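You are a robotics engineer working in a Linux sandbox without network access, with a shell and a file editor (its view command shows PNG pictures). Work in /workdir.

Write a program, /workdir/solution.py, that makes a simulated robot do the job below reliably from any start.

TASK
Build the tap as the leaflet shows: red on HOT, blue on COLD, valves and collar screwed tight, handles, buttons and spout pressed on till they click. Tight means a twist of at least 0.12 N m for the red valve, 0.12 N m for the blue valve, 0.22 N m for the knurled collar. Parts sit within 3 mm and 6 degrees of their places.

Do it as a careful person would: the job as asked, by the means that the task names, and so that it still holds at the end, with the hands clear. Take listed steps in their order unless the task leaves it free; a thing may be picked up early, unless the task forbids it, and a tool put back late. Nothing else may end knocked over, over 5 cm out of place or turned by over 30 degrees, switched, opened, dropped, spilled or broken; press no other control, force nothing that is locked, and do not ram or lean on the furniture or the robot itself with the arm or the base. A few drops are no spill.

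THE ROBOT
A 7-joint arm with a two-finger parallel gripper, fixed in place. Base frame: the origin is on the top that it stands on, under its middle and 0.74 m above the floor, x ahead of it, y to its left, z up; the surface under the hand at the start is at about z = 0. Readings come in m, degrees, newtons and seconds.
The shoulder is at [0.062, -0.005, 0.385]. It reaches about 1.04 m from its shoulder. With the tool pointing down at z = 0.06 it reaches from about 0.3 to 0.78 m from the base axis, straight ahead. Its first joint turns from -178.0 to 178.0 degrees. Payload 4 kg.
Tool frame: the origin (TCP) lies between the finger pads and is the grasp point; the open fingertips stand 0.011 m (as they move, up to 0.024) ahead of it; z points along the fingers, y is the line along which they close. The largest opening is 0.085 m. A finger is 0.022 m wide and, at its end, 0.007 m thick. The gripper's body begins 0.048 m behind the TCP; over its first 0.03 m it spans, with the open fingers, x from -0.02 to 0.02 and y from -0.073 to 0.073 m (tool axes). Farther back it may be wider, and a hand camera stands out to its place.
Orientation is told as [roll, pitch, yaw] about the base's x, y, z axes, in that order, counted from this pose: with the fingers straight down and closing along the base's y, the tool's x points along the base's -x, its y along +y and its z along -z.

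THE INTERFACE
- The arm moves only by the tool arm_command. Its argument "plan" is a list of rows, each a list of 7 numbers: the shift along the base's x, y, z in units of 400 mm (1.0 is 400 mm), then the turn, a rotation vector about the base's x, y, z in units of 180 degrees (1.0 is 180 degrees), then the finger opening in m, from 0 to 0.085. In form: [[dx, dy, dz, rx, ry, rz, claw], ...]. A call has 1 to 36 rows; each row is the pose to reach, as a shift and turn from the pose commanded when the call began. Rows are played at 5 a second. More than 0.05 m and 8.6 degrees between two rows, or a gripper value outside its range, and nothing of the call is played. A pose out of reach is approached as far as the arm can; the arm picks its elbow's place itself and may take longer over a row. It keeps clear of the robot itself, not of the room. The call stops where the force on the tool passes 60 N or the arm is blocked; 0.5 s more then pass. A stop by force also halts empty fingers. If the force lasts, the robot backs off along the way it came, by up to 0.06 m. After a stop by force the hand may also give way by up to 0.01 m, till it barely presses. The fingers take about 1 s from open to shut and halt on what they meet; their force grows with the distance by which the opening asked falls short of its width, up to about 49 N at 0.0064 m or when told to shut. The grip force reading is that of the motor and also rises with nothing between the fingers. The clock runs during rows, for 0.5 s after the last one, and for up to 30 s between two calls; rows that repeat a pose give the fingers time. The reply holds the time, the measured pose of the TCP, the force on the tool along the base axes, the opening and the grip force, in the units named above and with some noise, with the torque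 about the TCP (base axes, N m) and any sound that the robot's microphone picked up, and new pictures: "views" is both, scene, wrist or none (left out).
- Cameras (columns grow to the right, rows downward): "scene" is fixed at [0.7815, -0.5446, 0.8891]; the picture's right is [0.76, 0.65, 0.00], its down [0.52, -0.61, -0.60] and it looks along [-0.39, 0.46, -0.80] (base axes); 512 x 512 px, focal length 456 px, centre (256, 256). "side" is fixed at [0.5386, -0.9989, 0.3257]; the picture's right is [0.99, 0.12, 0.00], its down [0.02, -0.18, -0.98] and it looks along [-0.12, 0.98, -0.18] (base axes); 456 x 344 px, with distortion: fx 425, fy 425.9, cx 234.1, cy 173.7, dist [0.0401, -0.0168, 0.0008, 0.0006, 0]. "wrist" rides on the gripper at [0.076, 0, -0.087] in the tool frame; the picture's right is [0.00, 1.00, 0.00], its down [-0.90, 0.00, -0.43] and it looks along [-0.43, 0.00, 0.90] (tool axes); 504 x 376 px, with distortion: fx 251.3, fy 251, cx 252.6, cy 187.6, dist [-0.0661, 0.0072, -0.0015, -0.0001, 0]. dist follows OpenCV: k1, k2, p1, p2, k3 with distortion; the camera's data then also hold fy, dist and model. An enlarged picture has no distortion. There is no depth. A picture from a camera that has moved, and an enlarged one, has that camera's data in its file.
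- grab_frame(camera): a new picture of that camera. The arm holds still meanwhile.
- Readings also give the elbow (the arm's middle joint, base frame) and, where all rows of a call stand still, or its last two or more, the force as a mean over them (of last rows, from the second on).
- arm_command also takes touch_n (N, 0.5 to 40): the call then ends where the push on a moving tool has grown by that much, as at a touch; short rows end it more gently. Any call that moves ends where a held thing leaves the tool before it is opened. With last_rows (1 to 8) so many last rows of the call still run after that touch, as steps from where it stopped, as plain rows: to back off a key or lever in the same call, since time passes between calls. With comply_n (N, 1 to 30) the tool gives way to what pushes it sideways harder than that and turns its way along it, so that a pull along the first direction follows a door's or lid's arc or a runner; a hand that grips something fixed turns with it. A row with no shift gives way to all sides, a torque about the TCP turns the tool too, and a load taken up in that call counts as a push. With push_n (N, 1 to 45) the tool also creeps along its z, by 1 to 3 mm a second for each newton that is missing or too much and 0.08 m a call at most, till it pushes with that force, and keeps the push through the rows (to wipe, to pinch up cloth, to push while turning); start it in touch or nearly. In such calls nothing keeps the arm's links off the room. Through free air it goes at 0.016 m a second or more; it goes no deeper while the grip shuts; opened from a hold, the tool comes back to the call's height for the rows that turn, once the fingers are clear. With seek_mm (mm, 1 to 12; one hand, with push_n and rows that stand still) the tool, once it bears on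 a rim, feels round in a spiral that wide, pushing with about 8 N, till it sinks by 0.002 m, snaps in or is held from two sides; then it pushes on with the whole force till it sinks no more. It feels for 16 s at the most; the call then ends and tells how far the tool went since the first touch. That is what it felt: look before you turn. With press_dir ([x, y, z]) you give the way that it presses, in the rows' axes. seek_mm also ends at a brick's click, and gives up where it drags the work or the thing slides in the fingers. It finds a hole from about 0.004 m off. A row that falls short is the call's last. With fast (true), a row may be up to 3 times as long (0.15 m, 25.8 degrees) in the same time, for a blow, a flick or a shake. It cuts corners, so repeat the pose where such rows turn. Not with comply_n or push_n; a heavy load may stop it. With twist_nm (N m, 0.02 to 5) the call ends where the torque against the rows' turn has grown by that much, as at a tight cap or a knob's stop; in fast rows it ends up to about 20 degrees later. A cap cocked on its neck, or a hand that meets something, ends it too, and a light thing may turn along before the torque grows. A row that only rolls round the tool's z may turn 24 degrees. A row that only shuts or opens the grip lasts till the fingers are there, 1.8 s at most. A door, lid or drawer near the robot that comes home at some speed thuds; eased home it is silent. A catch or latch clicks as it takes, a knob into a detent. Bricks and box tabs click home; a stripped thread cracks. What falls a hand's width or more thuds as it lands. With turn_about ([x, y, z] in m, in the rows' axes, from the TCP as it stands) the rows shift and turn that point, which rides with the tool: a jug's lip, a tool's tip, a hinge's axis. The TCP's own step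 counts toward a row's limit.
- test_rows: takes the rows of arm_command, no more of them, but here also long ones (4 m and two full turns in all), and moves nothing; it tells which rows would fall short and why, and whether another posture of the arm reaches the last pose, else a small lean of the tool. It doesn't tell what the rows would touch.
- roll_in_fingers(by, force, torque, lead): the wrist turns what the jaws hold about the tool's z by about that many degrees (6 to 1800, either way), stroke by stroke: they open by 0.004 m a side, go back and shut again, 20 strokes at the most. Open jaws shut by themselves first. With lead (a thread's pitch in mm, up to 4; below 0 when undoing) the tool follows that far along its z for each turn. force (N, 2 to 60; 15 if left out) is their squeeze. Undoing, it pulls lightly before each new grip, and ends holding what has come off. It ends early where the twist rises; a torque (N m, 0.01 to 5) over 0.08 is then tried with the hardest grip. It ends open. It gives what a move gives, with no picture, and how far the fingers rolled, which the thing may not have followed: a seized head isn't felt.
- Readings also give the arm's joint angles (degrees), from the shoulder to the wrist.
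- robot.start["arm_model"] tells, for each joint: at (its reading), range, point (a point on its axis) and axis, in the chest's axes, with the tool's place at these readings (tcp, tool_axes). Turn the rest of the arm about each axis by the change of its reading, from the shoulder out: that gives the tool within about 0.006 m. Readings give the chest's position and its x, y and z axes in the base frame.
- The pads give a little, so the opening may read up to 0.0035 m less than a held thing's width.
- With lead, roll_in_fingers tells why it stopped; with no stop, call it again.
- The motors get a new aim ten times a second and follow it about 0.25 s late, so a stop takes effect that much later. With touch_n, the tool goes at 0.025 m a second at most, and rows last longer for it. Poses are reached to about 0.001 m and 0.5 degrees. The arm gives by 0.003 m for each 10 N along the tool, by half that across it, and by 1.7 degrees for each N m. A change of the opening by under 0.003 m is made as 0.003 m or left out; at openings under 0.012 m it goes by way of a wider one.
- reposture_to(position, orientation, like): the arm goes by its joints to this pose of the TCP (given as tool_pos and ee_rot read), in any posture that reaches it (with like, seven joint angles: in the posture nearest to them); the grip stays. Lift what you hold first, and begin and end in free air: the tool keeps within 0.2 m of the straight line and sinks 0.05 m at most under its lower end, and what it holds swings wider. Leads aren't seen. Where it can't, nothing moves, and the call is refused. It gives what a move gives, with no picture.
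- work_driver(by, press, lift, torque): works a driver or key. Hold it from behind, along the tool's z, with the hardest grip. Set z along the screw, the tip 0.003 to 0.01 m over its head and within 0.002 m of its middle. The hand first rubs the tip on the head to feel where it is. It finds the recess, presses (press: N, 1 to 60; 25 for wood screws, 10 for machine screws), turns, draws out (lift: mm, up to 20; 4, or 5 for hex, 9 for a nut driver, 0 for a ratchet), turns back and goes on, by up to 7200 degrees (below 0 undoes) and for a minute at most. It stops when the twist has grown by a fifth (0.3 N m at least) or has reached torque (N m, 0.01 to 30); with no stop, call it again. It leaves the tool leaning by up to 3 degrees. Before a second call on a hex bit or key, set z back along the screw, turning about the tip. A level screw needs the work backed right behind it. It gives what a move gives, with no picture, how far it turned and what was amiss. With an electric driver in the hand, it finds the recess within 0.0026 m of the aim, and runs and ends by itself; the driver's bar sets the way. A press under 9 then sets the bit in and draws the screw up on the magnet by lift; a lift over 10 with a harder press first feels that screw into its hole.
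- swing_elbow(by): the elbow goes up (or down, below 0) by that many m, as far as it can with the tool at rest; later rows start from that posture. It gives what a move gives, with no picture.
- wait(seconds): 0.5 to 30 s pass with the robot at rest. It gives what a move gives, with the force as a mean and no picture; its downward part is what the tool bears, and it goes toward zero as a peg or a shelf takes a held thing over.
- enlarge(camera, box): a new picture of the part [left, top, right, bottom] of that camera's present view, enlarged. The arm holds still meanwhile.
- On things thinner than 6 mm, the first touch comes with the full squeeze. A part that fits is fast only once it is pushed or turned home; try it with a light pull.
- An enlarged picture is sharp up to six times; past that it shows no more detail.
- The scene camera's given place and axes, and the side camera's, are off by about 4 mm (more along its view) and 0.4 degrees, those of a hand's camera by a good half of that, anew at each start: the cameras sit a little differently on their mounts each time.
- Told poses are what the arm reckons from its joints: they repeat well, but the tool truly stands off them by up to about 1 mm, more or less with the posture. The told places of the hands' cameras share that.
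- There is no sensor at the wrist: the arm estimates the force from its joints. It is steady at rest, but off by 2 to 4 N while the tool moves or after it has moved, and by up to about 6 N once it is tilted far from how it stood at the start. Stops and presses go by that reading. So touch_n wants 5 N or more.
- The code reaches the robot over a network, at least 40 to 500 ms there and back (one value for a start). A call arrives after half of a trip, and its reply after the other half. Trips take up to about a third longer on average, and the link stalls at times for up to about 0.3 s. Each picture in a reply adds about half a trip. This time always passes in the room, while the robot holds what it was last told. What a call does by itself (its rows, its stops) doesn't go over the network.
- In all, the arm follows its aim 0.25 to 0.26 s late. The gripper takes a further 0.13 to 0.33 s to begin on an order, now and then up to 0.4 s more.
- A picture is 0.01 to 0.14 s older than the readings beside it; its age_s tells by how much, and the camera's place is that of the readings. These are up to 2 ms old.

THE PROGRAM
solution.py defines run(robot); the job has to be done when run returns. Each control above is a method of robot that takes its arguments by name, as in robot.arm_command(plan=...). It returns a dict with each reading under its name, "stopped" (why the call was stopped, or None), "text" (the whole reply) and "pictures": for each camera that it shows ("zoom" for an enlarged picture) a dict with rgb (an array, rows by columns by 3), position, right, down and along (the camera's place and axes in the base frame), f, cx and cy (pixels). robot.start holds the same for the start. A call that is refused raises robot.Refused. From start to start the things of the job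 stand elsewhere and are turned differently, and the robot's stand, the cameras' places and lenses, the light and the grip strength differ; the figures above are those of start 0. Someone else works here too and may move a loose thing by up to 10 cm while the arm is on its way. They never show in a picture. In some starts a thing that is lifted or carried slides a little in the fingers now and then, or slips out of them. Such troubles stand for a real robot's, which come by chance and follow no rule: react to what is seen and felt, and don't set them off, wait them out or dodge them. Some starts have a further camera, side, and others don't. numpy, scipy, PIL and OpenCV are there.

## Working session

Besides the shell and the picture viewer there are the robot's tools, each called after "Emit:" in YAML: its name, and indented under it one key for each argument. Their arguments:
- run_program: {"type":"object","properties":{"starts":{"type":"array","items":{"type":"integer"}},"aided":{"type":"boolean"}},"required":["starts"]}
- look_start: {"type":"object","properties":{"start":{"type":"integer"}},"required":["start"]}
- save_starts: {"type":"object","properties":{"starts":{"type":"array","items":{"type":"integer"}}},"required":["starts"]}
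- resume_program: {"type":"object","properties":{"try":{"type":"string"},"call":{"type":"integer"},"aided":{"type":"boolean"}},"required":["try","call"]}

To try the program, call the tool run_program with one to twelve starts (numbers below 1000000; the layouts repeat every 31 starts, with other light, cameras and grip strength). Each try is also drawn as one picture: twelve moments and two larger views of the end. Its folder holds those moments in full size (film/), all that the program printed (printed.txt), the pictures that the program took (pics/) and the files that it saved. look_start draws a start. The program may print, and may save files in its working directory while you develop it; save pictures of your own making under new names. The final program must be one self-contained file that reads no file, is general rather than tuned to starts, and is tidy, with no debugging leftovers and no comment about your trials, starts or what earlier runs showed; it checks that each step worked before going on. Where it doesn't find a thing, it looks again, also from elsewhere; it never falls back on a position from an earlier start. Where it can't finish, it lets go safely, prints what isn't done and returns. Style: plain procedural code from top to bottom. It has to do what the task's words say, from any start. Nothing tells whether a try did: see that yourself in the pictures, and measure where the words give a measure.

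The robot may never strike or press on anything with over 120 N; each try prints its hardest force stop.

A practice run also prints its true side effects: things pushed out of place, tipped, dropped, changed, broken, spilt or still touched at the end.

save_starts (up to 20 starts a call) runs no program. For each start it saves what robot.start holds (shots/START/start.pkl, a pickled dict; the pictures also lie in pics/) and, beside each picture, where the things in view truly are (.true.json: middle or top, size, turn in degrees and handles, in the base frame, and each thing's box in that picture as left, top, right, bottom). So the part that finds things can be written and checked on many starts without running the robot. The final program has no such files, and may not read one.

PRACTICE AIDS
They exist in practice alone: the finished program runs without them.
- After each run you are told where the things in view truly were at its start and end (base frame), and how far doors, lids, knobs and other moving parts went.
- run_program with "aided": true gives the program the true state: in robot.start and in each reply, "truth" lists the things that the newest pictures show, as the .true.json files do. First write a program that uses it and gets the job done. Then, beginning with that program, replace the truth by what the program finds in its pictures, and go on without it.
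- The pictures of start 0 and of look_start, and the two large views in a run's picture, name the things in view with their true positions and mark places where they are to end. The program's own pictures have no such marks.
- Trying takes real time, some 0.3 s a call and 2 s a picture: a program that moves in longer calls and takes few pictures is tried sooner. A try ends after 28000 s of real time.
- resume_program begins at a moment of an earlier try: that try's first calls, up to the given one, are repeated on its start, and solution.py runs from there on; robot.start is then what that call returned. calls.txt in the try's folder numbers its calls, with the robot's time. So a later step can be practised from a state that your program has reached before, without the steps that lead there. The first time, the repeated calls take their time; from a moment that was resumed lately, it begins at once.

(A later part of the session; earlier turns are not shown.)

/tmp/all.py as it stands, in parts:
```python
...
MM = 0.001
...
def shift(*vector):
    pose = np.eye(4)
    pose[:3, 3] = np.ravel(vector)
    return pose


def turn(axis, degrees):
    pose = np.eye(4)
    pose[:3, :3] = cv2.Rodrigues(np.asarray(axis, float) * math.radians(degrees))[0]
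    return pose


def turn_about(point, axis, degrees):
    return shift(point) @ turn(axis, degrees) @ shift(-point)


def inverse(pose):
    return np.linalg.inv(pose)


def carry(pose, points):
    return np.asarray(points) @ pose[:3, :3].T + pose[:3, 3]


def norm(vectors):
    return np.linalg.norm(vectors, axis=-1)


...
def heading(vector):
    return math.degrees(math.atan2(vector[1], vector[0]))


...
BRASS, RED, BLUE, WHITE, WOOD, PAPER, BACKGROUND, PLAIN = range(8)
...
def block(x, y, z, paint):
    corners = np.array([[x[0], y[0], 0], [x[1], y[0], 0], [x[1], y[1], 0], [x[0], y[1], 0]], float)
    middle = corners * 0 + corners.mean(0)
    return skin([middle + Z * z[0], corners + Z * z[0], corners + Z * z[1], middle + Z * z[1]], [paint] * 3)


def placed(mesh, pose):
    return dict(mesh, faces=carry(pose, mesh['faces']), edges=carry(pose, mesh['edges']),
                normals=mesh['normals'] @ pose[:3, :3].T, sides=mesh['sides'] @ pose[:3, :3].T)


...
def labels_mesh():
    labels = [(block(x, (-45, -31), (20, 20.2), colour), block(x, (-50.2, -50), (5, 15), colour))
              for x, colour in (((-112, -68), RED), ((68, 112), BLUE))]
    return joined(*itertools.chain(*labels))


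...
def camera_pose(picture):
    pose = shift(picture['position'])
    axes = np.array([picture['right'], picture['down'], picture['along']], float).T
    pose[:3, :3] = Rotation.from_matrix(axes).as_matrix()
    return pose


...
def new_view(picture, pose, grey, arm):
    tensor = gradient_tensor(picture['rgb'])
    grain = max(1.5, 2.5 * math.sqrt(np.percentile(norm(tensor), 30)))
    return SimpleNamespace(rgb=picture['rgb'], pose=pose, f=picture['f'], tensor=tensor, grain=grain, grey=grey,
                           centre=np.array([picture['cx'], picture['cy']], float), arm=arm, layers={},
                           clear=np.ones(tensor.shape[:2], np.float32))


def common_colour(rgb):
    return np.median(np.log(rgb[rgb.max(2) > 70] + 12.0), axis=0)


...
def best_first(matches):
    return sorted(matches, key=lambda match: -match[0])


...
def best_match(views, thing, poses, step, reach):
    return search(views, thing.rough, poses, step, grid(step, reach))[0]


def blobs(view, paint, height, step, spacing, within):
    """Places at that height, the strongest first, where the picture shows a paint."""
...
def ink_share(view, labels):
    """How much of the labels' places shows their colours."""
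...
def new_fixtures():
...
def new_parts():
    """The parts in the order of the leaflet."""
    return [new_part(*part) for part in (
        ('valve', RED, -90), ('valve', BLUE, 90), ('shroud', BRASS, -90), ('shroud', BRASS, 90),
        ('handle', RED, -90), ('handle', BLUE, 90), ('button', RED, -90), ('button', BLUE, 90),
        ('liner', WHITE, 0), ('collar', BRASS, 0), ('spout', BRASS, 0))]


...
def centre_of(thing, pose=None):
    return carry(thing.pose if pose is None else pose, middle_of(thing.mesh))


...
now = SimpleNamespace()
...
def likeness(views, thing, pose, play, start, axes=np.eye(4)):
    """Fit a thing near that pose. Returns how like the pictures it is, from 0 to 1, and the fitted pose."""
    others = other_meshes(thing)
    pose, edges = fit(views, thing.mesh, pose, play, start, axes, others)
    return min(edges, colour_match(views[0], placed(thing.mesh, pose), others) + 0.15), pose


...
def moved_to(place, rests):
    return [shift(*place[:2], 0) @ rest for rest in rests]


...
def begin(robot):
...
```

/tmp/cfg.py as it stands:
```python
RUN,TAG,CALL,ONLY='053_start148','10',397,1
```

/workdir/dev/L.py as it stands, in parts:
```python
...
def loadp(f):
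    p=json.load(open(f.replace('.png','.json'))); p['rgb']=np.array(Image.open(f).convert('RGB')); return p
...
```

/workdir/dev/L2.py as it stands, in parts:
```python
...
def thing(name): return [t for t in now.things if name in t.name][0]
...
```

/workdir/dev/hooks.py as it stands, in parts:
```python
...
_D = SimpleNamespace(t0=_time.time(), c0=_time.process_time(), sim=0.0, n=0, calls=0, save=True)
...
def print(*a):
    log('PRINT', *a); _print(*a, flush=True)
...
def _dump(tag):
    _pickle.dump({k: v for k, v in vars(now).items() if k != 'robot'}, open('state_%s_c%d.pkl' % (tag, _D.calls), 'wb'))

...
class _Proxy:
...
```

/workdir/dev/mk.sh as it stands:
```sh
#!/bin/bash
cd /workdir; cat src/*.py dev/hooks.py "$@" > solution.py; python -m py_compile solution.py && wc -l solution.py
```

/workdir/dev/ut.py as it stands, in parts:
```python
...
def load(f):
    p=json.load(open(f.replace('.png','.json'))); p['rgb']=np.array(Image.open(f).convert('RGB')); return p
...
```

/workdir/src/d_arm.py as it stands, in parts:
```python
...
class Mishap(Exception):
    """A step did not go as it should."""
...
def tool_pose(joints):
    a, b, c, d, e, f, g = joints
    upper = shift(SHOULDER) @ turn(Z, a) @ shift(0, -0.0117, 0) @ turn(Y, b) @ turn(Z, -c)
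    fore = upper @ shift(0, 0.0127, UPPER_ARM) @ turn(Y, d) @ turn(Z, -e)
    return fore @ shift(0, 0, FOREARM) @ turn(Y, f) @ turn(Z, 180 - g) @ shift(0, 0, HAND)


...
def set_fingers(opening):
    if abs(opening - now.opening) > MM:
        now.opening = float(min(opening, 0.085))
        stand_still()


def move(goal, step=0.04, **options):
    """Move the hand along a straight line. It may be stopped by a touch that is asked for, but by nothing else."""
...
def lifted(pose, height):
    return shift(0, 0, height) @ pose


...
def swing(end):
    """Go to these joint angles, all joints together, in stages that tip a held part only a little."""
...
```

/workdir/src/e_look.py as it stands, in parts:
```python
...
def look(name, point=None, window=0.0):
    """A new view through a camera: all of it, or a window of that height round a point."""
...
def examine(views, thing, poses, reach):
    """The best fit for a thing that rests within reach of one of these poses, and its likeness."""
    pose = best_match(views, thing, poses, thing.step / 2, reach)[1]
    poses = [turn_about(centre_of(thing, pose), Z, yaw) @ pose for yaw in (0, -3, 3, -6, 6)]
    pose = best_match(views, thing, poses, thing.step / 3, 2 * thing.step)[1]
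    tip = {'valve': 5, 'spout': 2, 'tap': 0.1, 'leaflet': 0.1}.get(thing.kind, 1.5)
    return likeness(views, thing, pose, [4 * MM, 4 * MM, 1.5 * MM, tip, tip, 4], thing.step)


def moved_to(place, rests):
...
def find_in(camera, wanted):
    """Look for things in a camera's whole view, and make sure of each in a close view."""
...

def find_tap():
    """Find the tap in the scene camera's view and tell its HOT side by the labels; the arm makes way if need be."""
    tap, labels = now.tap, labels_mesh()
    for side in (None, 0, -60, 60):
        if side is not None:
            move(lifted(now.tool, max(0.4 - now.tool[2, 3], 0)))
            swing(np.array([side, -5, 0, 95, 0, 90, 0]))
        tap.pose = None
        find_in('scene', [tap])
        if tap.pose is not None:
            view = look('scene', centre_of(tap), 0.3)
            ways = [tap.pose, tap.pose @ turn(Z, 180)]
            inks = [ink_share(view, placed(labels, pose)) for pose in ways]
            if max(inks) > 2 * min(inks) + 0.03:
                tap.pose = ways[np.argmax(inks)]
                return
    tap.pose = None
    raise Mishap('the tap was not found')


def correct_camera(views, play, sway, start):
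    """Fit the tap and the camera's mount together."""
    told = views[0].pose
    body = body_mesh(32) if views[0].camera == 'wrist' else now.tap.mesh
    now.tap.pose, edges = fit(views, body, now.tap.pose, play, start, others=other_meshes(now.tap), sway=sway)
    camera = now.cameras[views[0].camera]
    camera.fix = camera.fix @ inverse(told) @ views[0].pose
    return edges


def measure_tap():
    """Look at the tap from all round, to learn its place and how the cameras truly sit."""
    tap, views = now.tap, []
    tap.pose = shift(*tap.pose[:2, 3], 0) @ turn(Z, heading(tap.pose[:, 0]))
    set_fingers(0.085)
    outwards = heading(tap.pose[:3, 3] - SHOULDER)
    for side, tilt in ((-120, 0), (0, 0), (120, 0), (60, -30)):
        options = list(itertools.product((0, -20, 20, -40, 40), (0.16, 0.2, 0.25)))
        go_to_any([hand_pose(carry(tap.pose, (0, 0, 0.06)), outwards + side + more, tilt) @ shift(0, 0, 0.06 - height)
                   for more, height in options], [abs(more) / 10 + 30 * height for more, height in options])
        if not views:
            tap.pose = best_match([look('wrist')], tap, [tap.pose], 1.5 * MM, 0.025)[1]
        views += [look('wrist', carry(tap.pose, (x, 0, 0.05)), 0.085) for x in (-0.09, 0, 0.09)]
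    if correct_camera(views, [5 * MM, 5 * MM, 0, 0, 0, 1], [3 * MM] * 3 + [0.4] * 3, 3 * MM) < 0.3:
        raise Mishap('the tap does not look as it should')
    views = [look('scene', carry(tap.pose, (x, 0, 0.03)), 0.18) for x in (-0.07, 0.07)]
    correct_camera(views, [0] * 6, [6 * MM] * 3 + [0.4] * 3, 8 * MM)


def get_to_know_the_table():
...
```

```bash
cd /workdir && for d in runs/0[3-5][0-9]_start*; do f=$d/log.txt; [ -f $f ] || continue; grep -q "like scene tap" $f || continue; echo "$(basename $d) $(grep 'like scene tap' $f | sed -E 's/.*like scene tap //' | awk '{printf "%s ", $1}') | ink $(grep -m2 ' ink ' $f | awk '{printf "%s ", $NF}') | leaf $(grep 'like .* leaflet' $f | sed -E 's/.*like ([sw])[a-z]* leaflet /\1/' | awk '{printf "%s ", $1}') | $(grep -E -B1 'camera (wrist|scene)' $f | grep -oE 'edges [0-9.]+' | awk '{printf "%s ", $2}') | $(grep 'camera scene' $f | sed -E 's/.*camera scene //; s/tap.*//; s/([0-9]\.[0-9])[0-9]+/\1/g; s/ +/ /g')"; done | sort -t_ -k2 -u | sort -k2 -n | cut -c1-190
```

```text
044_start71 0.47  | ink 0.000 0.434  | leaf s0.49 s0.71  | 0.69 0.64  | [-5.2 8.0 8.7] [-0.3 0.2 -0.4] 
040_start64 0.53  | ink 0.445 0.000  | leaf s0.65 s0.71  | 0.70 0.65  | [-3.0 6.6 4.6] [-0.3 0.5 -0.0] 
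056_start109 0.54  | ink 0.406 0.000  | leaf s0.60 s0.72  | 0.65 0.65  | [-4.0 1.9 -5.9 ] [ 0.4 0.1 -0.8] 
056_start150 0.56  | ink 0.000 0.474  | leaf s0.64 s0.72  | 0.72 0.61  | [10.3 6.1 3.6] [-0.0 0.3 -0.2] 
045_start77 0.58  | ink 0.517 0.004  | leaf s0.66 s0.77  | 0.70 0.63  | [ 3.8 6.3 -3.0] [ 0.5 -0.0 -0.3] 
038_start32 0.59  | ink 0.452 0.000  | leaf s0.62 s0.70  | 0.70 0.64  | [3.4 2.6 7.5] [-0.1 -0.2 -0.7] 
038_start38 0.59  | ink 0.296 0.000  | leaf s0.61 s0.68  | 0.70 0.64  | [ 3.9 1.8 -9.8] [ 0.3 -0.0 0.0] 
040_start44 0.59  | ink 0.500 0.000  | leaf s0.65 s0.57  | 0.68 0.62  | [ 2.7 5.7 10.2] [ 0.6 -0.1 -0.0] 
053_start142 0.60  | ink 0.430 0.000  | leaf s0.63 s0.64  | 0.67 0.65  | [-4.2 6.1 10.8] [ 0.0 -0.4 -0.6] 
033_start12 0.61  | ink 0.406 0.000  | leaf s0.67 s0.72  | 0.72 0.63  | [ 1.2 10.2 5.1] [ 1.0 -0.2 -0.4] 
051_start59 0.61  | ink 0.483 0.000  | leaf s0.65 s0.59  | 0.64 0.65  | [-1.1 12.6 -2.0] [ 0.6 -0.1 0.2] 
052_start124 0.61  | ink 0.000 0.423  | leaf s0.66 s0.76  | 0.68 0.62  | [-7.4 6.6 -2.5] [ 0.6 -0.0 -0.2] 
052_start130 0.61  | ink 0.478 0.000  | leaf s0.69 s0.65  | 0.63 0.65  | [ 4.1 3.7 18.1] [ 0.6 -0.0 -0.6] 
052_start135 0.61  | ink 0.453 0.000  | leaf s0.66 s0.74  | 0.65 0.69  | [-7.0 5.1 6.3] [ 0.7 0.4 -0.3] 
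040_start43 0.62  | ink 0.337 0.000  | leaf s0.61 s0.75  | 0.72 0.64  | [ 0.6 4.3 -6.4] [ 0.2 -0.0 -0.7] 
044_start70 0.62  | ink 0.000 0.395  | leaf s0.66 s0.65  | 0.69 0.60  | [ 6.0 9.2 -0.8] [ 0.3 -0.6 0.1] 
044_start72 0.62  | ink 0.398 0.000  | leaf s0.69 s0.66  | 0.69 0.63  | [-0.3 11.3 0.5] [0.2 0.3 0.1] 
045_start99 0.62  | ink 0.450 0.000  | leaf s0.66 s0.64  | 0.70 0.59  | [ 1.9 10.0 -1.2] [ 0.6 -0.4 0.0] 
058_start160 0.62  | ink 0.000 0.468  | leaf s0.64 s0.73  | 0.65 0.60  | [-2.3 3.8 3.7] [ 0.1 0.3 -0.0] 
044_start67 0.63  | ink 0.000 0.503  | leaf s0.63 s0.73  | 0.70 0.57  | [-6.1 4.7 10.2] [ 0.0 0.2 -0.2] 
045_start95 0.63  | ink 0.459 0.000  | leaf s0.64 s0.65  | 0.69 0.65  | [1.2 9.3 6.2] [ 0.3 -0.4 0.1] 
047_start85 0.63  | ink 0.000 0.532  | leaf s0.64 s0.67  | 0.67 0.61  | [5.7 9.3 6.3] [ 0.2 -0.6 -0.2] 
048_start85 0.63  | ink 0.000 0.532  | leaf s0.64 s0.68  | 0.71 0.61  | [6.2 8.7 6.3] [ 0.2 -0.7 -0.2] 
032_start11 0.64  | ink 0.410 0.000  | leaf s0.65 s0.70  | 0.71 0.63  | [-3.7 7.9 6.3] [ 0.3 0.5 -0.9] 
033_start11 0.64  | ink 0.410 0.000  | leaf s0.65 s0.69  | 0.72 0.63  | [-3.8 8.2 6.4] [ 0.3 0.5 -0.9] 
033_start13 0.64  | ink 0.419 0.000  | leaf s0.62 s0.67  | 0.70 0.63  | [10.2 6.0 6.7] [ 0.7 -0.4 0.1] 
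038_start33 0.64  | ink 0.516 0.000  | leaf s0.68 s0.78  | 0.70 0.62  | [5.4 8.5 0.8] [ 0.3 -0.4 0.1] 
038_start35 0.64  | ink 0.367 0.000  | leaf s0.64 s0.73  | 0.72 0.62  | [-9.0 7.8 5.1] [ 0.1 0.5 -0.9 ] 
045_start96 0.64  | ink 0.370 0.000  | leaf s0.64 s0.74  | 0.66 0.66  | [-6.8 6.2 12.7] [0.4 0.7 0.1] 
048_start116 0.64  | ink 0.000 0.480  | leaf s0.66 s0.69  | 0.68 0.66  | [-3.6 11.8 3.0] [ 0.8 0.2 -0.3] 
052_start126 0.64  | ink 0.496 0.000  | leaf s0.65 s0.64  | 0.65 0.63  | [3.1 8.7 8.0] [ 0.3 -0.2 -0.0] 
052_start131 0.64  | ink 0.533 0.000  | leaf s0.66 s0.70  | 0.60 0.65  | [-1.5 6.5 9.6 ] [ 0.6 -0.2 -0.0] 
053_start145 0.64  | ink 0.478 0.000  | leaf s0.66 s0.75  | 0.72 0.68  | [-1.8 10.7 3.0] [ 0.4 0.4 -0.4 ] 
053_start146 0.64  | ink 0.000 0.501  | leaf s0.65 s0.63  | 0.72 0.65  | [ 0.7 5.2 11.5] [0.1 0.0 0.1] 
056_start151 0.64  | ink 0.000 0.494  | leaf s0.66 s0.75  | 0.69 0.66  | [-1.0 6.2 0.6] [ 0.5 -0.0 -0.3] 
058_start157 0.64  | ink 0.454 0.000  | leaf s0.67 s0.70  | 0.63 0.66  | [-2.9 7.8 5.1] [ 0.4 -0.4 0.4] 
038_start31 0.65  | ink 0.000 0.419  | leaf s0.65 s0.76  | 0.71 0.66  | [-3.7 5.0 3.5] [ 0.3 0.4 -0.3] 
040_start63 0.65  | ink 0.499 0.005  | leaf s0.63 s0.73  | 0.64 0.63  | [11.4 5.2 5.1 ] [ 0.6 -0.2 -0.3] 
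044_start69 0.65  | ink 0.479 0.000  | leaf s0.64 s0.69  | 0.64 0.65  | [-2.6 12.5 -1.8] [ 0.5 0.1 -0.0] 
045_start98 0.65  | ink 0.000 0.475  | leaf s0.60 s0.68  | 0.70 0.61  | [-0.5 6.1 1.8] [0.1 0.5 0.1] 
047_start23 0.65  | ink 0.000 0.305  | leaf s0.66 s0.71  | 0.72 0.64  | [-4.0 10.9 6.0] [ 0.3 -0.0 -0.4] 
048_start23 0.65  | ink 0.000 0.305  | leaf s0.66 s0.71  | 0.70 0.64  | [-1.6 11.6 6.3] [ 0.4 -0.1 -0.5] 
052_start129 0.65  | ink 0.000 0.433  | leaf s0.65 s0.69  | 0.67 0.61  | [-3.3 0.2 8.6 ] [0.2 0.4 0.0] 
053_start144 0.65  | ink 0.499 0.000  | leaf s0.65 s0.65  | 0.64 0.62  | [-1.9 8.3 7.4] [0.4 0.3 0.5] 
058_start161 0.65  | ink 0.493 0.000  | leaf s0.65 s0.62  | 0.65 0.61  | [0.0 5.3 1.1] [ 0.0 -0.0 0.0] 
058_start163 0.65  | ink 0.000 0.396  | leaf s0.66 s0.68  | 0.68 0.55  | [ 0.9 -0.9 0.7] [ 0.1 -0.0 0.5] 
032_start9 0.66  | ink 0.000 0.419  | leaf s0.62 s0.75  | 0.69 0.63  | [-2.9 4.2 -1.8] [ 0.3 0.5 -0.3] 
037_start14 0.66  | ink 0.424 0.000  | leaf s0.64 s0.75  | 0.69 0.67  | [6.0 9.6 9.2] [ 0.7 -0.2 -0.0] 
038_start36 0.66  | ink 0.000 0.500  | leaf s0.64 s0.66  | 0.69 0.58  | [-7.2 5.0 -2.8 ] [0.1 0.1 0.5] 
040_start46 0.66  | ink 0.470 0.000  | leaf s0.67 s0.77  | 0.72 0.65  | [-3.2 10.7 4.8] [ 0.3 0.1 -0.0] 
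040_start62 0.66  | ink 0.000 0.450  | leaf s0.63 s0.78  | 0.69 0.64  | [-1.4 7.3 -3.8] [ 0.3 0.4 -0.3] 
045_start94 0.66  | ink 0.436 0.000  | leaf s0.65 s0.73  | 0.72 0.64  | [-1.5 7.4 6.3] [ 0.0 -0.0 -0.3] 
045_start97 0.66  | ink 0.531 0.000  | leaf s0.49 s0.42  | 0.69 0.63  | [0.3 7.1 2.0] [ 0.2 -0.1 0.0] 
047_start25 0.66  | ink 0.473 0.000  | leaf s0.64 s0.72  | 0.72 0.67  | [0.5 7.6 5.4] [0.4 0.1 0.4] 
050_start28 0.66  | ink 0.514 0.000  | leaf s0.64 s0.73  | 0.68 0.65  | [-1.2 1.6 10.7] [ 0.3 -0.2 -0.5] 
052_start134 0.66  | ink 0.391 0.000  | leaf s0.13 s0.64 s0.70  | 0.63 0.61  | [13.2 2.6 -0.7] [ 0.3 -0.5 0.2] 
053_start137 0.66  | ink 0.449 0.000  | leaf s0.63 s0.66  | 0.65 0.63  | [-0.2 8.5 2.8] [-0.1 -0.5 0.1] 
053_start138 0.66  | ink 0.430 0.000  | leaf s0.65 s0.76  | 0.62 0.66  | [-11.5 10.7 -2.6] [0.2 0.7 0.6] 
058_start156 0.66  | ink 0.474 0.000  | leaf s0.66 s0.77  | 0.62 0.66  | [-2.4 7.0 10.2] [ 0.7 -0.1 -0.0] 
058_start164 0.66  | ink 0.000 0.420  | leaf s0.65 s0.73  | 0.70 0.63  | [-4.0 7.5 2.2] [ 0.4 0.5 -0.5] 
038_start37 0.67  | ink 0.407 0.000  | leaf s0.65 s0.67  | 0.72 0.63  | [ 6.9 8.2 -0.6] [ 0.4 -0.2 0.6] 
038_start39 0.67  | ink 0.000 0.481  | leaf s0.67 s0.72  | 0.66 0.54  | [1.4 6.5 2.8] [ 0.4 -0.2 -0.5] 
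038_start42 0.67  | ink 0.382 0.000  | leaf s0.66 s0.71  | 0.70 0.62  | [-1.8 8.8 15.7] [0.3 0.2 0.0] 
045_start74 0.67  | ink 0.473 0.000  | leaf s0.65 s0.33  | 0.70 0.65  | [5.9 9.7 0.0] [ 0.3 0.1 -0.0] 
051_start28 0.67  | ink 0.514 0.000  | leaf s0.64 s0.73  | 0.65 0.65  | [3.9 2.5 9.9] [ 0.3 -0.5 -0.7] 
052_start133 0.67  | ink 0.000 0.502  | leaf s0.64 s0.73  | 0.71 0.64  | [2.4 9.6 0.3] [0.3 0.2 0.1] 
053_start141 0.67  | ink 0.505 0.000  | leaf s0.64 s0.77  | 0.72 0.61  | [0.2 4.4 6.2 ] [ 0.1 -0.1 -0.1] 
053_start143 0.67  | ink 0.000 0.474  | leaf s0.64 s0.73  | 0.67 0.65  | [-3.6 3.6 6.3] [ 0.3 -0.5 0.4] 
056_start112 0.67  | ink 0.000 0.443  | leaf s0.62 s0.63  | 0.74 0.63  | [-1.0 7.7 3.4] [ 0.5 -0.0 -0.4] 
056_start152 0.67  | ink 0.425 0.000  | leaf s0.65 s0.76  | 0.67 0.64  | [ 2.7 8.5 -0.9 ] [ 0.4 -0.1 -0.0] 
056_start154 0.67  | ink 0.438 0.000  | leaf s0.64 s0.61  | 0.67 0.66  | [ 6.5 10.5 -3.5] [ 0.2 -0.1 0.4] 
056_start167 0.67  | ink 0.424 0.000  | leaf s0.67 s0.53  | 0.65 0.65  | [ 1.5 10.8 -4.5] [ 0.5 -0.0 0.1] 
058_start165 0.67  | ink 0.447 0.000  | leaf s0.64 s0.66  | 0.72 0.65  | [3.9 7.8 7.4] [ 0.3 -0.4 0.1] 
032_start10 0.68  | ink 0.426 0.000  | leaf s0.67 s0.66  | 0.73 0.64  | [11.0 10.3 -0.2] [ 0.5 -0.5 0.1 ] 
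033_start10 0.68  | ink 0.426 0.000  | leaf s0.66 s0.67  | 0.69 0.64  | [11.4 10.4 -0.6] [ 0.6 -0.5 0.1] 
037_start10 0.68  | ink 0.426 0.000  | leaf s0.66 s0.67  | 0.73 0.64  | [11.1 9.3 -0.8] [ 0.5 -0.5 0.1] 
037_start15 0.68  | ink 0.535 0.000  | leaf s0.68 s0.78  | 0.72 0.64  | [-0.1 4.7 -0.9] [ 0.1 -0.2 0.4] 
044_start68 0.68  | ink 0.484 0.000  | leaf s0.64 s0.71  | 0.71 0.67  | [ 1.9 12.1 -0.1] [ 0.3 0.1 -0.2] 
045_start75 0.68  | ink 0.447 0.000  | leaf s0.65 s0.65  | 0.72 0.62  | [3.3 6.0 6.8] [ 0.1 -0.3 0.2] 
047_start54 0.68  | ink 0.000 0.405  | leaf s0.67 s0.71  | 0.73 0.64  | [-7.3 4.7 3.7] [ 0.0 0.3 -0.2] 
048_start54 0.68  | ink 0.000 0.405  | leaf s0.67 s0.71  | 0.73 0.63  | [-6.7 5.0 4.0] [ 0.0 0.2 -0.2] 
051_start136 0.68  | ink 0.414 0.000  | leaf s0.66 s0.71  | 0.68 0.63  | [0.1 4.4 4.0] [ 0.4 0.1 -0.7] 
053_start139 0.68  | ink 0.557 0.000  | leaf s0.64 s0.75  | 0.69 0.61  | [2.2 1.6 5.6] [-0.1 0.0 0.3] 
053_start140 0.68  | ink 0.351 0.000  | leaf s0.67 s0.77  | 0.71 0.60  | [-7.0 7.5 -2.2] [ 0.1 0.4 -0.2] 
053_start148 0.68  | ink 0.000 0.385  | leaf s0.67 s0.65  | 0.64 0.52  | [ 1.3 -1.7 -1.7] [ 0.0 -0.1 -0.0] 
056_start110 0.68  | ink 0.474 0.000  | leaf s0.62 s0.75  | 0.64 0.65  | [-7.6 11.2 6.8] [ 0.3 0.7 -0.0] 
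056_start149 0.68  | ink 0.360 0.000  | leaf s0.63 s0.71  | 0.61 0.64  | [8.7 7.4 1.7] [ 0.1 -0.7 -0.2] 
056_start153 0.68  | ink 0.414 0.000  | leaf s0.66 s0.73  | 0.72 0.66  | [-1.2 5.9 0.6] [ 0.1 0.0 -0.5] 
058_start162 0.68  | ink 0.495 0.004  | leaf s0.66 s0.78  | 0.61 0.67  | [ 3.1 11.0 5.9] [ 0.4 -0.0 -0.1] 
038_start40 0.69  | ink 0.000 0.214  | leaf s0.30 s0.65 s0.72  | 0.69 0.67  | [ 2.8 3.4 -1.5] [ 0.4 -0.1 0.0] 
038_start41 0.69  | ink 0.404 0.000  | leaf s0.63 s0.65  | 0.66 0.62  | [11.1 9.6 -3.7] [ 0.2 -0.4 0.2] 
040_start45 0.69  | ink 0.399 0.000  | leaf s0.67 s0.69  | 0.66 0.64  | [-10.1 10.0 6.2] [0.5 0.1 0.1] 
045_start73 0.69  | ink 0.437 0.000  | leaf s0.63 s0.73  | 0.72 0.66  | [0.3 8.4 1.4] [ 0.2 0.3 -0.8] 
045_start76 0.69  | ink 0.355 0.000  | leaf s0.63 s0.65  | 0.69 0.60  | [0.9 3.6 4.6 ] [ 0.5 0.0 -0.0] 
050_start105 0.69  | ink 0.274 0.000  | leaf s0.11 s0.68 s0.74  | 0.67 0.62  | [-10.9 0.8 4.3] [0.0 0.6 0.4] 
051_start105 0.69  | ink 0.278 0.000  | leaf s0.12 s0.68 s0.73  | 0.61 0.63  | [-11.5 0.8 3.7 ] [0.1 0.7 0.5] 
052_start125 0.69  | ink 0.431 0.000  | leaf s0.64 s0.75  | 0.67 0.62  | [-4.9 8.7 4.9] [0.4 0.1 0.0] 
052_start127 0.69  | ink 0.359 0.000  | leaf s0.66 s0.72  | 0.67 0.61  | [-5.7 3.9 4.2] [ 0.3 -0.0 -0.3] 
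052_start132 0.69  | ink 0.000 0.243  | leaf s0.64 s0.68  | 0.63 0.66  | [3.4 2.7 3.1] [ 0.2 -0.2 0.2] 
053_start147 0.69  | ink 0.000 0.453  | leaf s0.65 s0.73  | 0.62 0.64  | [-2.1 7.6 2.5] [ 0.3 0.3 -0.2] 
056_start111 0.69  | ink 0.408 0.000  | leaf s0.54 s0.60  | 0.61 0.60  | [-18.0 4.0 5.9] [0.0 0.6 0.3] 
038_start34 0.70  | ink 0.400 0.000  | leaf s0.63 s0.73  | 0.70 0.64  | [-0.1 6.1 0.4] [ 0.1 0.2 -0.4] 
040_start34 0.70  | ink 0.401 0.000  | leaf s0.63 s0.74  | 0.69 0.63  | [-2.7 5.9 0.4] [ 0.1 0.3 -0.2] 
045_start93 0.70  | ink 0.000 0.460  | leaf s0.66 s0.75  | 0.72 0.62  | [-5.8 12.0 -0.4] [ 0.4 0.1 -0.2] 
058_start158 0.70  | ink 0.356 0.000  | leaf s0.64 s0.70  | 0.67 0.61  | [-4.2 9.3 5.5] [ 0.6 0.1 -0.0] 
032_start4 0.72  | ink 0.283 0.000  | leaf s0.64 s0.73  | 0.72 0.65  | [-7.0 -6.0 4.8] [-0.2 -0.1 0.0] 
056_start117 0.72  | ink 0.000 0.378  | leaf s0.66 s0.72  | 0.62 0.62  | [ 4.3 1.9 -2.0] [ 0.4 -0.5 -0.0] 
058_start159 0.72  | ink 0.267 0.000  | leaf s0.66 s0.72  | 0.65 0.66  | [-2.7 0.8 -1.4] [-0.2 0.1 -0.4] 
058_start166 0.72  | ink 0.353 0.000  | leaf s0.67 s0.62  | 0.69 0.62  | [2.6 2.1 0.6 ] [0.0 0.1 0.5] 
052_start128 0.74  | ink 0.307 0.000  | leaf s0.64 s0.73  | 0.67 0.61  | [-4.0 2.2 3.1] [ 0.0 0.1 -0.1] 
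058_start155 0.74  | ink 0.000 0.234  | leaf s0.67 s0.65  | 0.72 0.69  | [ 1.1 -1.4 -0.2 ] [-0.2 0.0 0.0] 
```

```bash
cd /workdir && cp -r src old/src_059 && ls runs/*/pics/002_zoom.png | wc -l && cat > dev/tap2.py <<'EOF'
exec(open('/workdir/dev/L.py').read())
import re
now.tap, now.leaflet, now.rack, now.holder = new_fixtures(); now.parts=new_parts(); now.things=[now.tap]; now.held=None
noarm=placed(block((0,1),(0,1),(0,1),PLAIN),shift(0,0,-5))
tap=now.tap; seen=set(); rows=[]
for d in sorted(glob.glob('/workdir/runs/0[3-5]*_start*/'))[::-1]:
    s=d.split('start')[1][:-1]
    if s in seen or not os.path.exists(d+'pics/002_zoom.png') or not os.path.exists(d+'pics/001_zoom.png'): continue
    st=glob.glob(d+'state_00*')
    if st: true=pickle.load(open(st[0],'rb'))['tap'].pose
    elif s=='175': true=shift(.488,.078,0)@turn(Z,45)
    else: continue
    seen.add(s)
    grey=common_colour(loadp(d+'pics/000_scene.png')['rgb'])
    def V(n):
        p=loadp(d+'pics/'+n+'_zoom.png'); return new_view(p,camera_pose(p),grey,noarm)
    view=V('001'); c=V('002')
    places=blobs(view,tap.paint,centre_of(tap,tap.rests[0])[2],tap.step,0.8*tap.reach,on_table)
    m=best_first(best_match([view],tap,moved_to(p,tap.rests),tap.step,tap.reach) for p in places[:40])
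    pose = best_match([c], tap, [m[0][1]], tap.step / 2, 4*tap.step)[1]
    poses = [turn_about(centre_of(tap, pose), Z, yaw) @ pose for yaw in (0, -3, 3, -6, 6)]
    pose = best_match([c], tap, poses, tap.step / 3, 2 * tap.step)[1]
    row=[int(s)]
    for play in ([4,4,1.5],[8,8,6],[15,15,10]):
        sc,p=likeness([c],tap,pose,[*(np.array(play)*MM),.1,.1,4],tap.step)
        row+=[sc,norm(p[:2,3]-true[:2,3])/MM,p[2,3]/MM]
    rows.append(row)
r=np.array(rows); np.set_printoptions(precision=2)
print(len(r)); print(r[np.argsort(r[:,1])][:12]); print('min',r.min(0)); print('mean',r.mean(0)); print('max',r.max(0))
EOF
time python dev/tap2.py
```

```text
169
103
[[175.     0.43  23.71  -0.65   0.57   7.7  -12.93   0.59   5.99 -16.77]
 [ 71.     0.47  20.32   0.66   0.6    3.42  15.17   0.61   1.63  17.47]
 [109.     0.53   8.92  -3.62   0.66   3.09 -12.49   0.67   2.85 -13.78]
 [ 64.     0.53  17.02   2.3    0.66   8.95  12.3    0.66   8.56  13.21]
 [150.     0.56  18.19   2.34   0.64  15.71   7.86   0.64  15.63   8.49]
 [160.     0.58   5.23   0.33   0.58   5.15   0.51   0.58   5.14   0.53]
 [ 77.     0.58   3.99  -3.21   0.65   3.11  -8.48   0.63   3.72  -9.3 ]
 [ 23.     0.59   6.6    1.1    0.59   5.32   3.19   0.6    4.98   3.84]
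 [ 44.     0.59  14.18  -1.92   0.63   7.61  -6.9    0.63   6.33  -7.86]
 [ 32.     0.59   5.54   1.82   0.65   3.01   8.17   0.65   3.92   9.1 ]
 [ 38.     0.59   2.45  -3.53   0.71   5.85 -11.49   0.71   6.58 -12.36]
 [142.     0.6   15.95   2.42   0.66  14.54   8.51   0.66  14.57   9.43]]
min [  4.     0.43   1.41  -3.62   0.57   0.53 -12.93   0.58   0.55 -16.77]
mean [96.97  0.65  6.72 -0.23  0.67  5.92 -0.61  0.67  5.92 -0.71]
max [175.     0.74  23.71   2.88   0.75  16.73  15.17   0.75  16.5   17.47]
real	3m52.896s
user	4m33.615s
sys	0m0.753s
```

```bash
cd /workdir && python - <<'EOF'
import re
p='src/e_look.py'; s=open(p).read()
old="""    tip = {'valve': 5, 'spout': 2, 'tap': 0.1, 'leaflet': 0.1}.get(thing.kind, 1.5)
    return likeness(views, thing, pose, [4 * MM, 4 * MM, 1.5 * MM, tip, tip, 4], thing.step)
"""
new="""    tip = {'valve': 5, 'spout': 2, 'tap': 0.1, 'leaflet': 0.1}.get(thing.kind, 1.5)
    slide = [12 * MM] * 3 if thing.kind == 'tap' else [4 * MM, 4 * MM, 1.5 * MM]
    return likeness(views, thing, pose, [*slide, tip, tip, 4], thing.step)
"""
assert old in s; s=s.replace(old,new)
a=s.index('def find_tap():'); b=s.index('def correct_camera(')
s=s[:a]+'''def high_lookouts():
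    """Name the cameras to look through, and take the arm high out of the scene camera's way meanwhile."""
    yield 'scene'
    move(lifted(now.tool, max(0.4 - now.tool[2, 3], 0)))
    for side, roll in ((0, 150), (20, 150), (-20, -150)):
        swing(np.array([side, -5, 0, 95, 0, 90, roll]))
        yield from ('scene', 'wrist')


def find_tap():
    """Find the tap and tell its HOT side by the labels.

    The tap stands on the table, so the height at which the scene camera shows it is an error of that camera's.
    """
    tap, labels, scene = now.tap, labels_mesh(), now.cameras['scene']
    for camera in high_lookouts():
        find_in(camera, [tap])
        if tap.pose is not None:
            view = look(camera, centre_of(tap), 0.3)
            ways = [tap.pose, tap.pose @ turn(Z, 180)]
            inks = [ink_share(view, placed(labels, pose)) for pose in ways]
            if max(inks) > 2 * min(inks) + 0.03:
                if camera == 'scene':
                    scene.fix = inverse(scene.mount) @ lifted(scene.mount, -tap.pose[2, 3])
                tap.pose = shift(*tap.pose[:2, 3], 0) @ turn(Z, heading(ways[np.argmax(inks)][:, 0]))
                return
            tap.pose = None
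    raise Mishap('the tap was not found')


'''+s[b:]
old="""    tap.pose = shift(*tap.pose[:2, 3], 0) @ turn(Z, heading(tap.pose[:, 0]))
    set_fingers(0.085)
"""
assert old in s; s=s.replace(old,"    set_fingers(0.085)\n")
s=s.replace("[tap.pose], 1.5 * MM, 0.025)[1]","[tap.pose], 1.5 * MM, 0.035)[1]")
s=s.replace("[6 * MM] * 3 + [0.4] * 3, 8 * MM)","[6 * MM] * 3 + [0.4] * 3, 10 * MM)")
open(p,'w').write(s)
EOF
cat > /tmp/t.py <<'EOF'
exec(open('/workdir/dev/L.py').read())
for side,roll in ((0,150),(20,150),(-20,-150),(0,-150)):
    t=tool_pose(np.array([side,-5,0,95,0,90,roll])); d=t[:3,:3]@[-0.43,0,0.9]; print(side,roll,t[:3,3],carry(t,(0.076,0,-0.087)),round(heading(d)))
EOF
python /tmp/t.py; cat dev/r_know.py; sed -n 252,275p src/d_arm.py
```

```text
0 150 [0.3377 0.001  0.4945] [0.2719 0.039  0.5815] -30
20 150 [0.3206 0.0959 0.4945] [0.2458 0.1091 0.5815] -10
-20 -150 [ 0.3213 -0.0941  0.4945] [ 0.2465 -0.1072  0.5815] 10
0 -150 [0.3377 0.001  0.4945] [ 0.2719 -0.037   0.5815] 30
def run(robot):
    begin(robot)
    get_to_know_the_table()
    _dump('known')
        swing_at_once(joints, halvings - 1)
    if now.stop:
        raise Mishap(now.stop)


def swing(end):
    """Go to these joint angles, all joints together, in stages that tip a held part only a little."""
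    downs = [tool_pose(joints)[2, :3] for joints in np.linspace(now.joints, end, 12)]
    tipping = sum(angle_between(a, b) for a, b in zip(downs, downs[1:])) if now.held else 0
    stages = 1 + int(max(joint_span(now.joints[:6], end[:6]) / 60, tipping / 30))
    for joints in np.linspace(now.joints, end, stages + 1)[1:]:
        swing_at_once(joints)


def routes(first, last):
    """Ways between two postures, as lists of postures: direct, or by a posture near the middle."""
    yield [first, last]
    for b, d, e, f in itertools.product((0, -8, -16, -26, -40), (0, -20, 20), (0, -50, 50), (0, -30, 30)):
        bend = (first + last) / 2 * (1, 1, 0, 1, 1, 1, 1) + (0, b, 0, d, e, f, 0)
        if ((bend > JOINT_LOW) & (bend < JOINT_HIGH)).all():
            yield [first, bend, last]


def winding_route(first, last, points, margin):
```

```bash
cd /workdir && sed -i 's/for side, roll in ((0, 150), (20, 150), (-20, -150)):/for side, roll in ((0, -150), (20, -150), (-20, 150)):/' src/e_look.py && cat > dev/r_see.py <<'EOF'

def run(robot):
    begin(robot)
    _D.save = False
    truth = {}
    def note(r):
        for t in r.get('truth', []) or []: truth[(t['name'], tuple(np.round(t['centre'], 2)))] = t
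    note(robot.start)
    g = robot.enlarge
    class P(_Proxy):
        def __getattr__(s, n):
            f = _Proxy.__getattr__(s, n)
            if n != 'enlarge': return f
            def h(**k):
                r = f(**k); note(r); return r
            return h
    now.robot = P(robot)
    if globals().get('FORCE'):
        old = globals()['find_in']
        globals()['find_in'] = lambda camera, wanted: None if camera == 'scene' and wanted and wanted[0].kind == 'tap' else old(camera, wanted)
    try:
        get_to_know_the_table()
    except Mishap as m:
        print('MISHAP', m); return
    _dump('00')
    out = []
    for t in (now.leaflet, *now.parts):
        key = {'valve': t.name.split(' on')[0], 'shroud': 'shroud', 'handle': t.name.split()[0] + ' cross', 'button': t.name.split()[0] + ' index', 'liner': 'liner', 'collar': 'collar', 'spout': 'swan', 'leaflet': 'leaflet'}[t.kind]
        c = [v for v in truth.values() if key in v['name']]
        if t.pose is None: out.append(t.name + ' MISSING'); continue
        e = min((norm((centre_of(t) - v['centre'])[:2]) for v in c), default=-0.001)
        if e > (0.025 if t.kind == 'leaflet' else 0.007): out.append('%s %.0f' % (t.name, e / MM))
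    out += [t.name + ' MISSING' for t in (now.rack, now.holder) if t.pose is None]
    sp = inverse(now.tap.pose) @ now.parts[-1].pose if now.parts[-1].pose is not None else np.eye(4)
    print('SEE', out, 'spout at', np.round(sp[:2, 3] / MM), 'calls', _D.calls)
EOF
echo "FORCE=1" > /tmp/cfg.py; dev/mk.sh /tmp/cfg.py dev/r_see.py
```

```text
2072 solution.py
```

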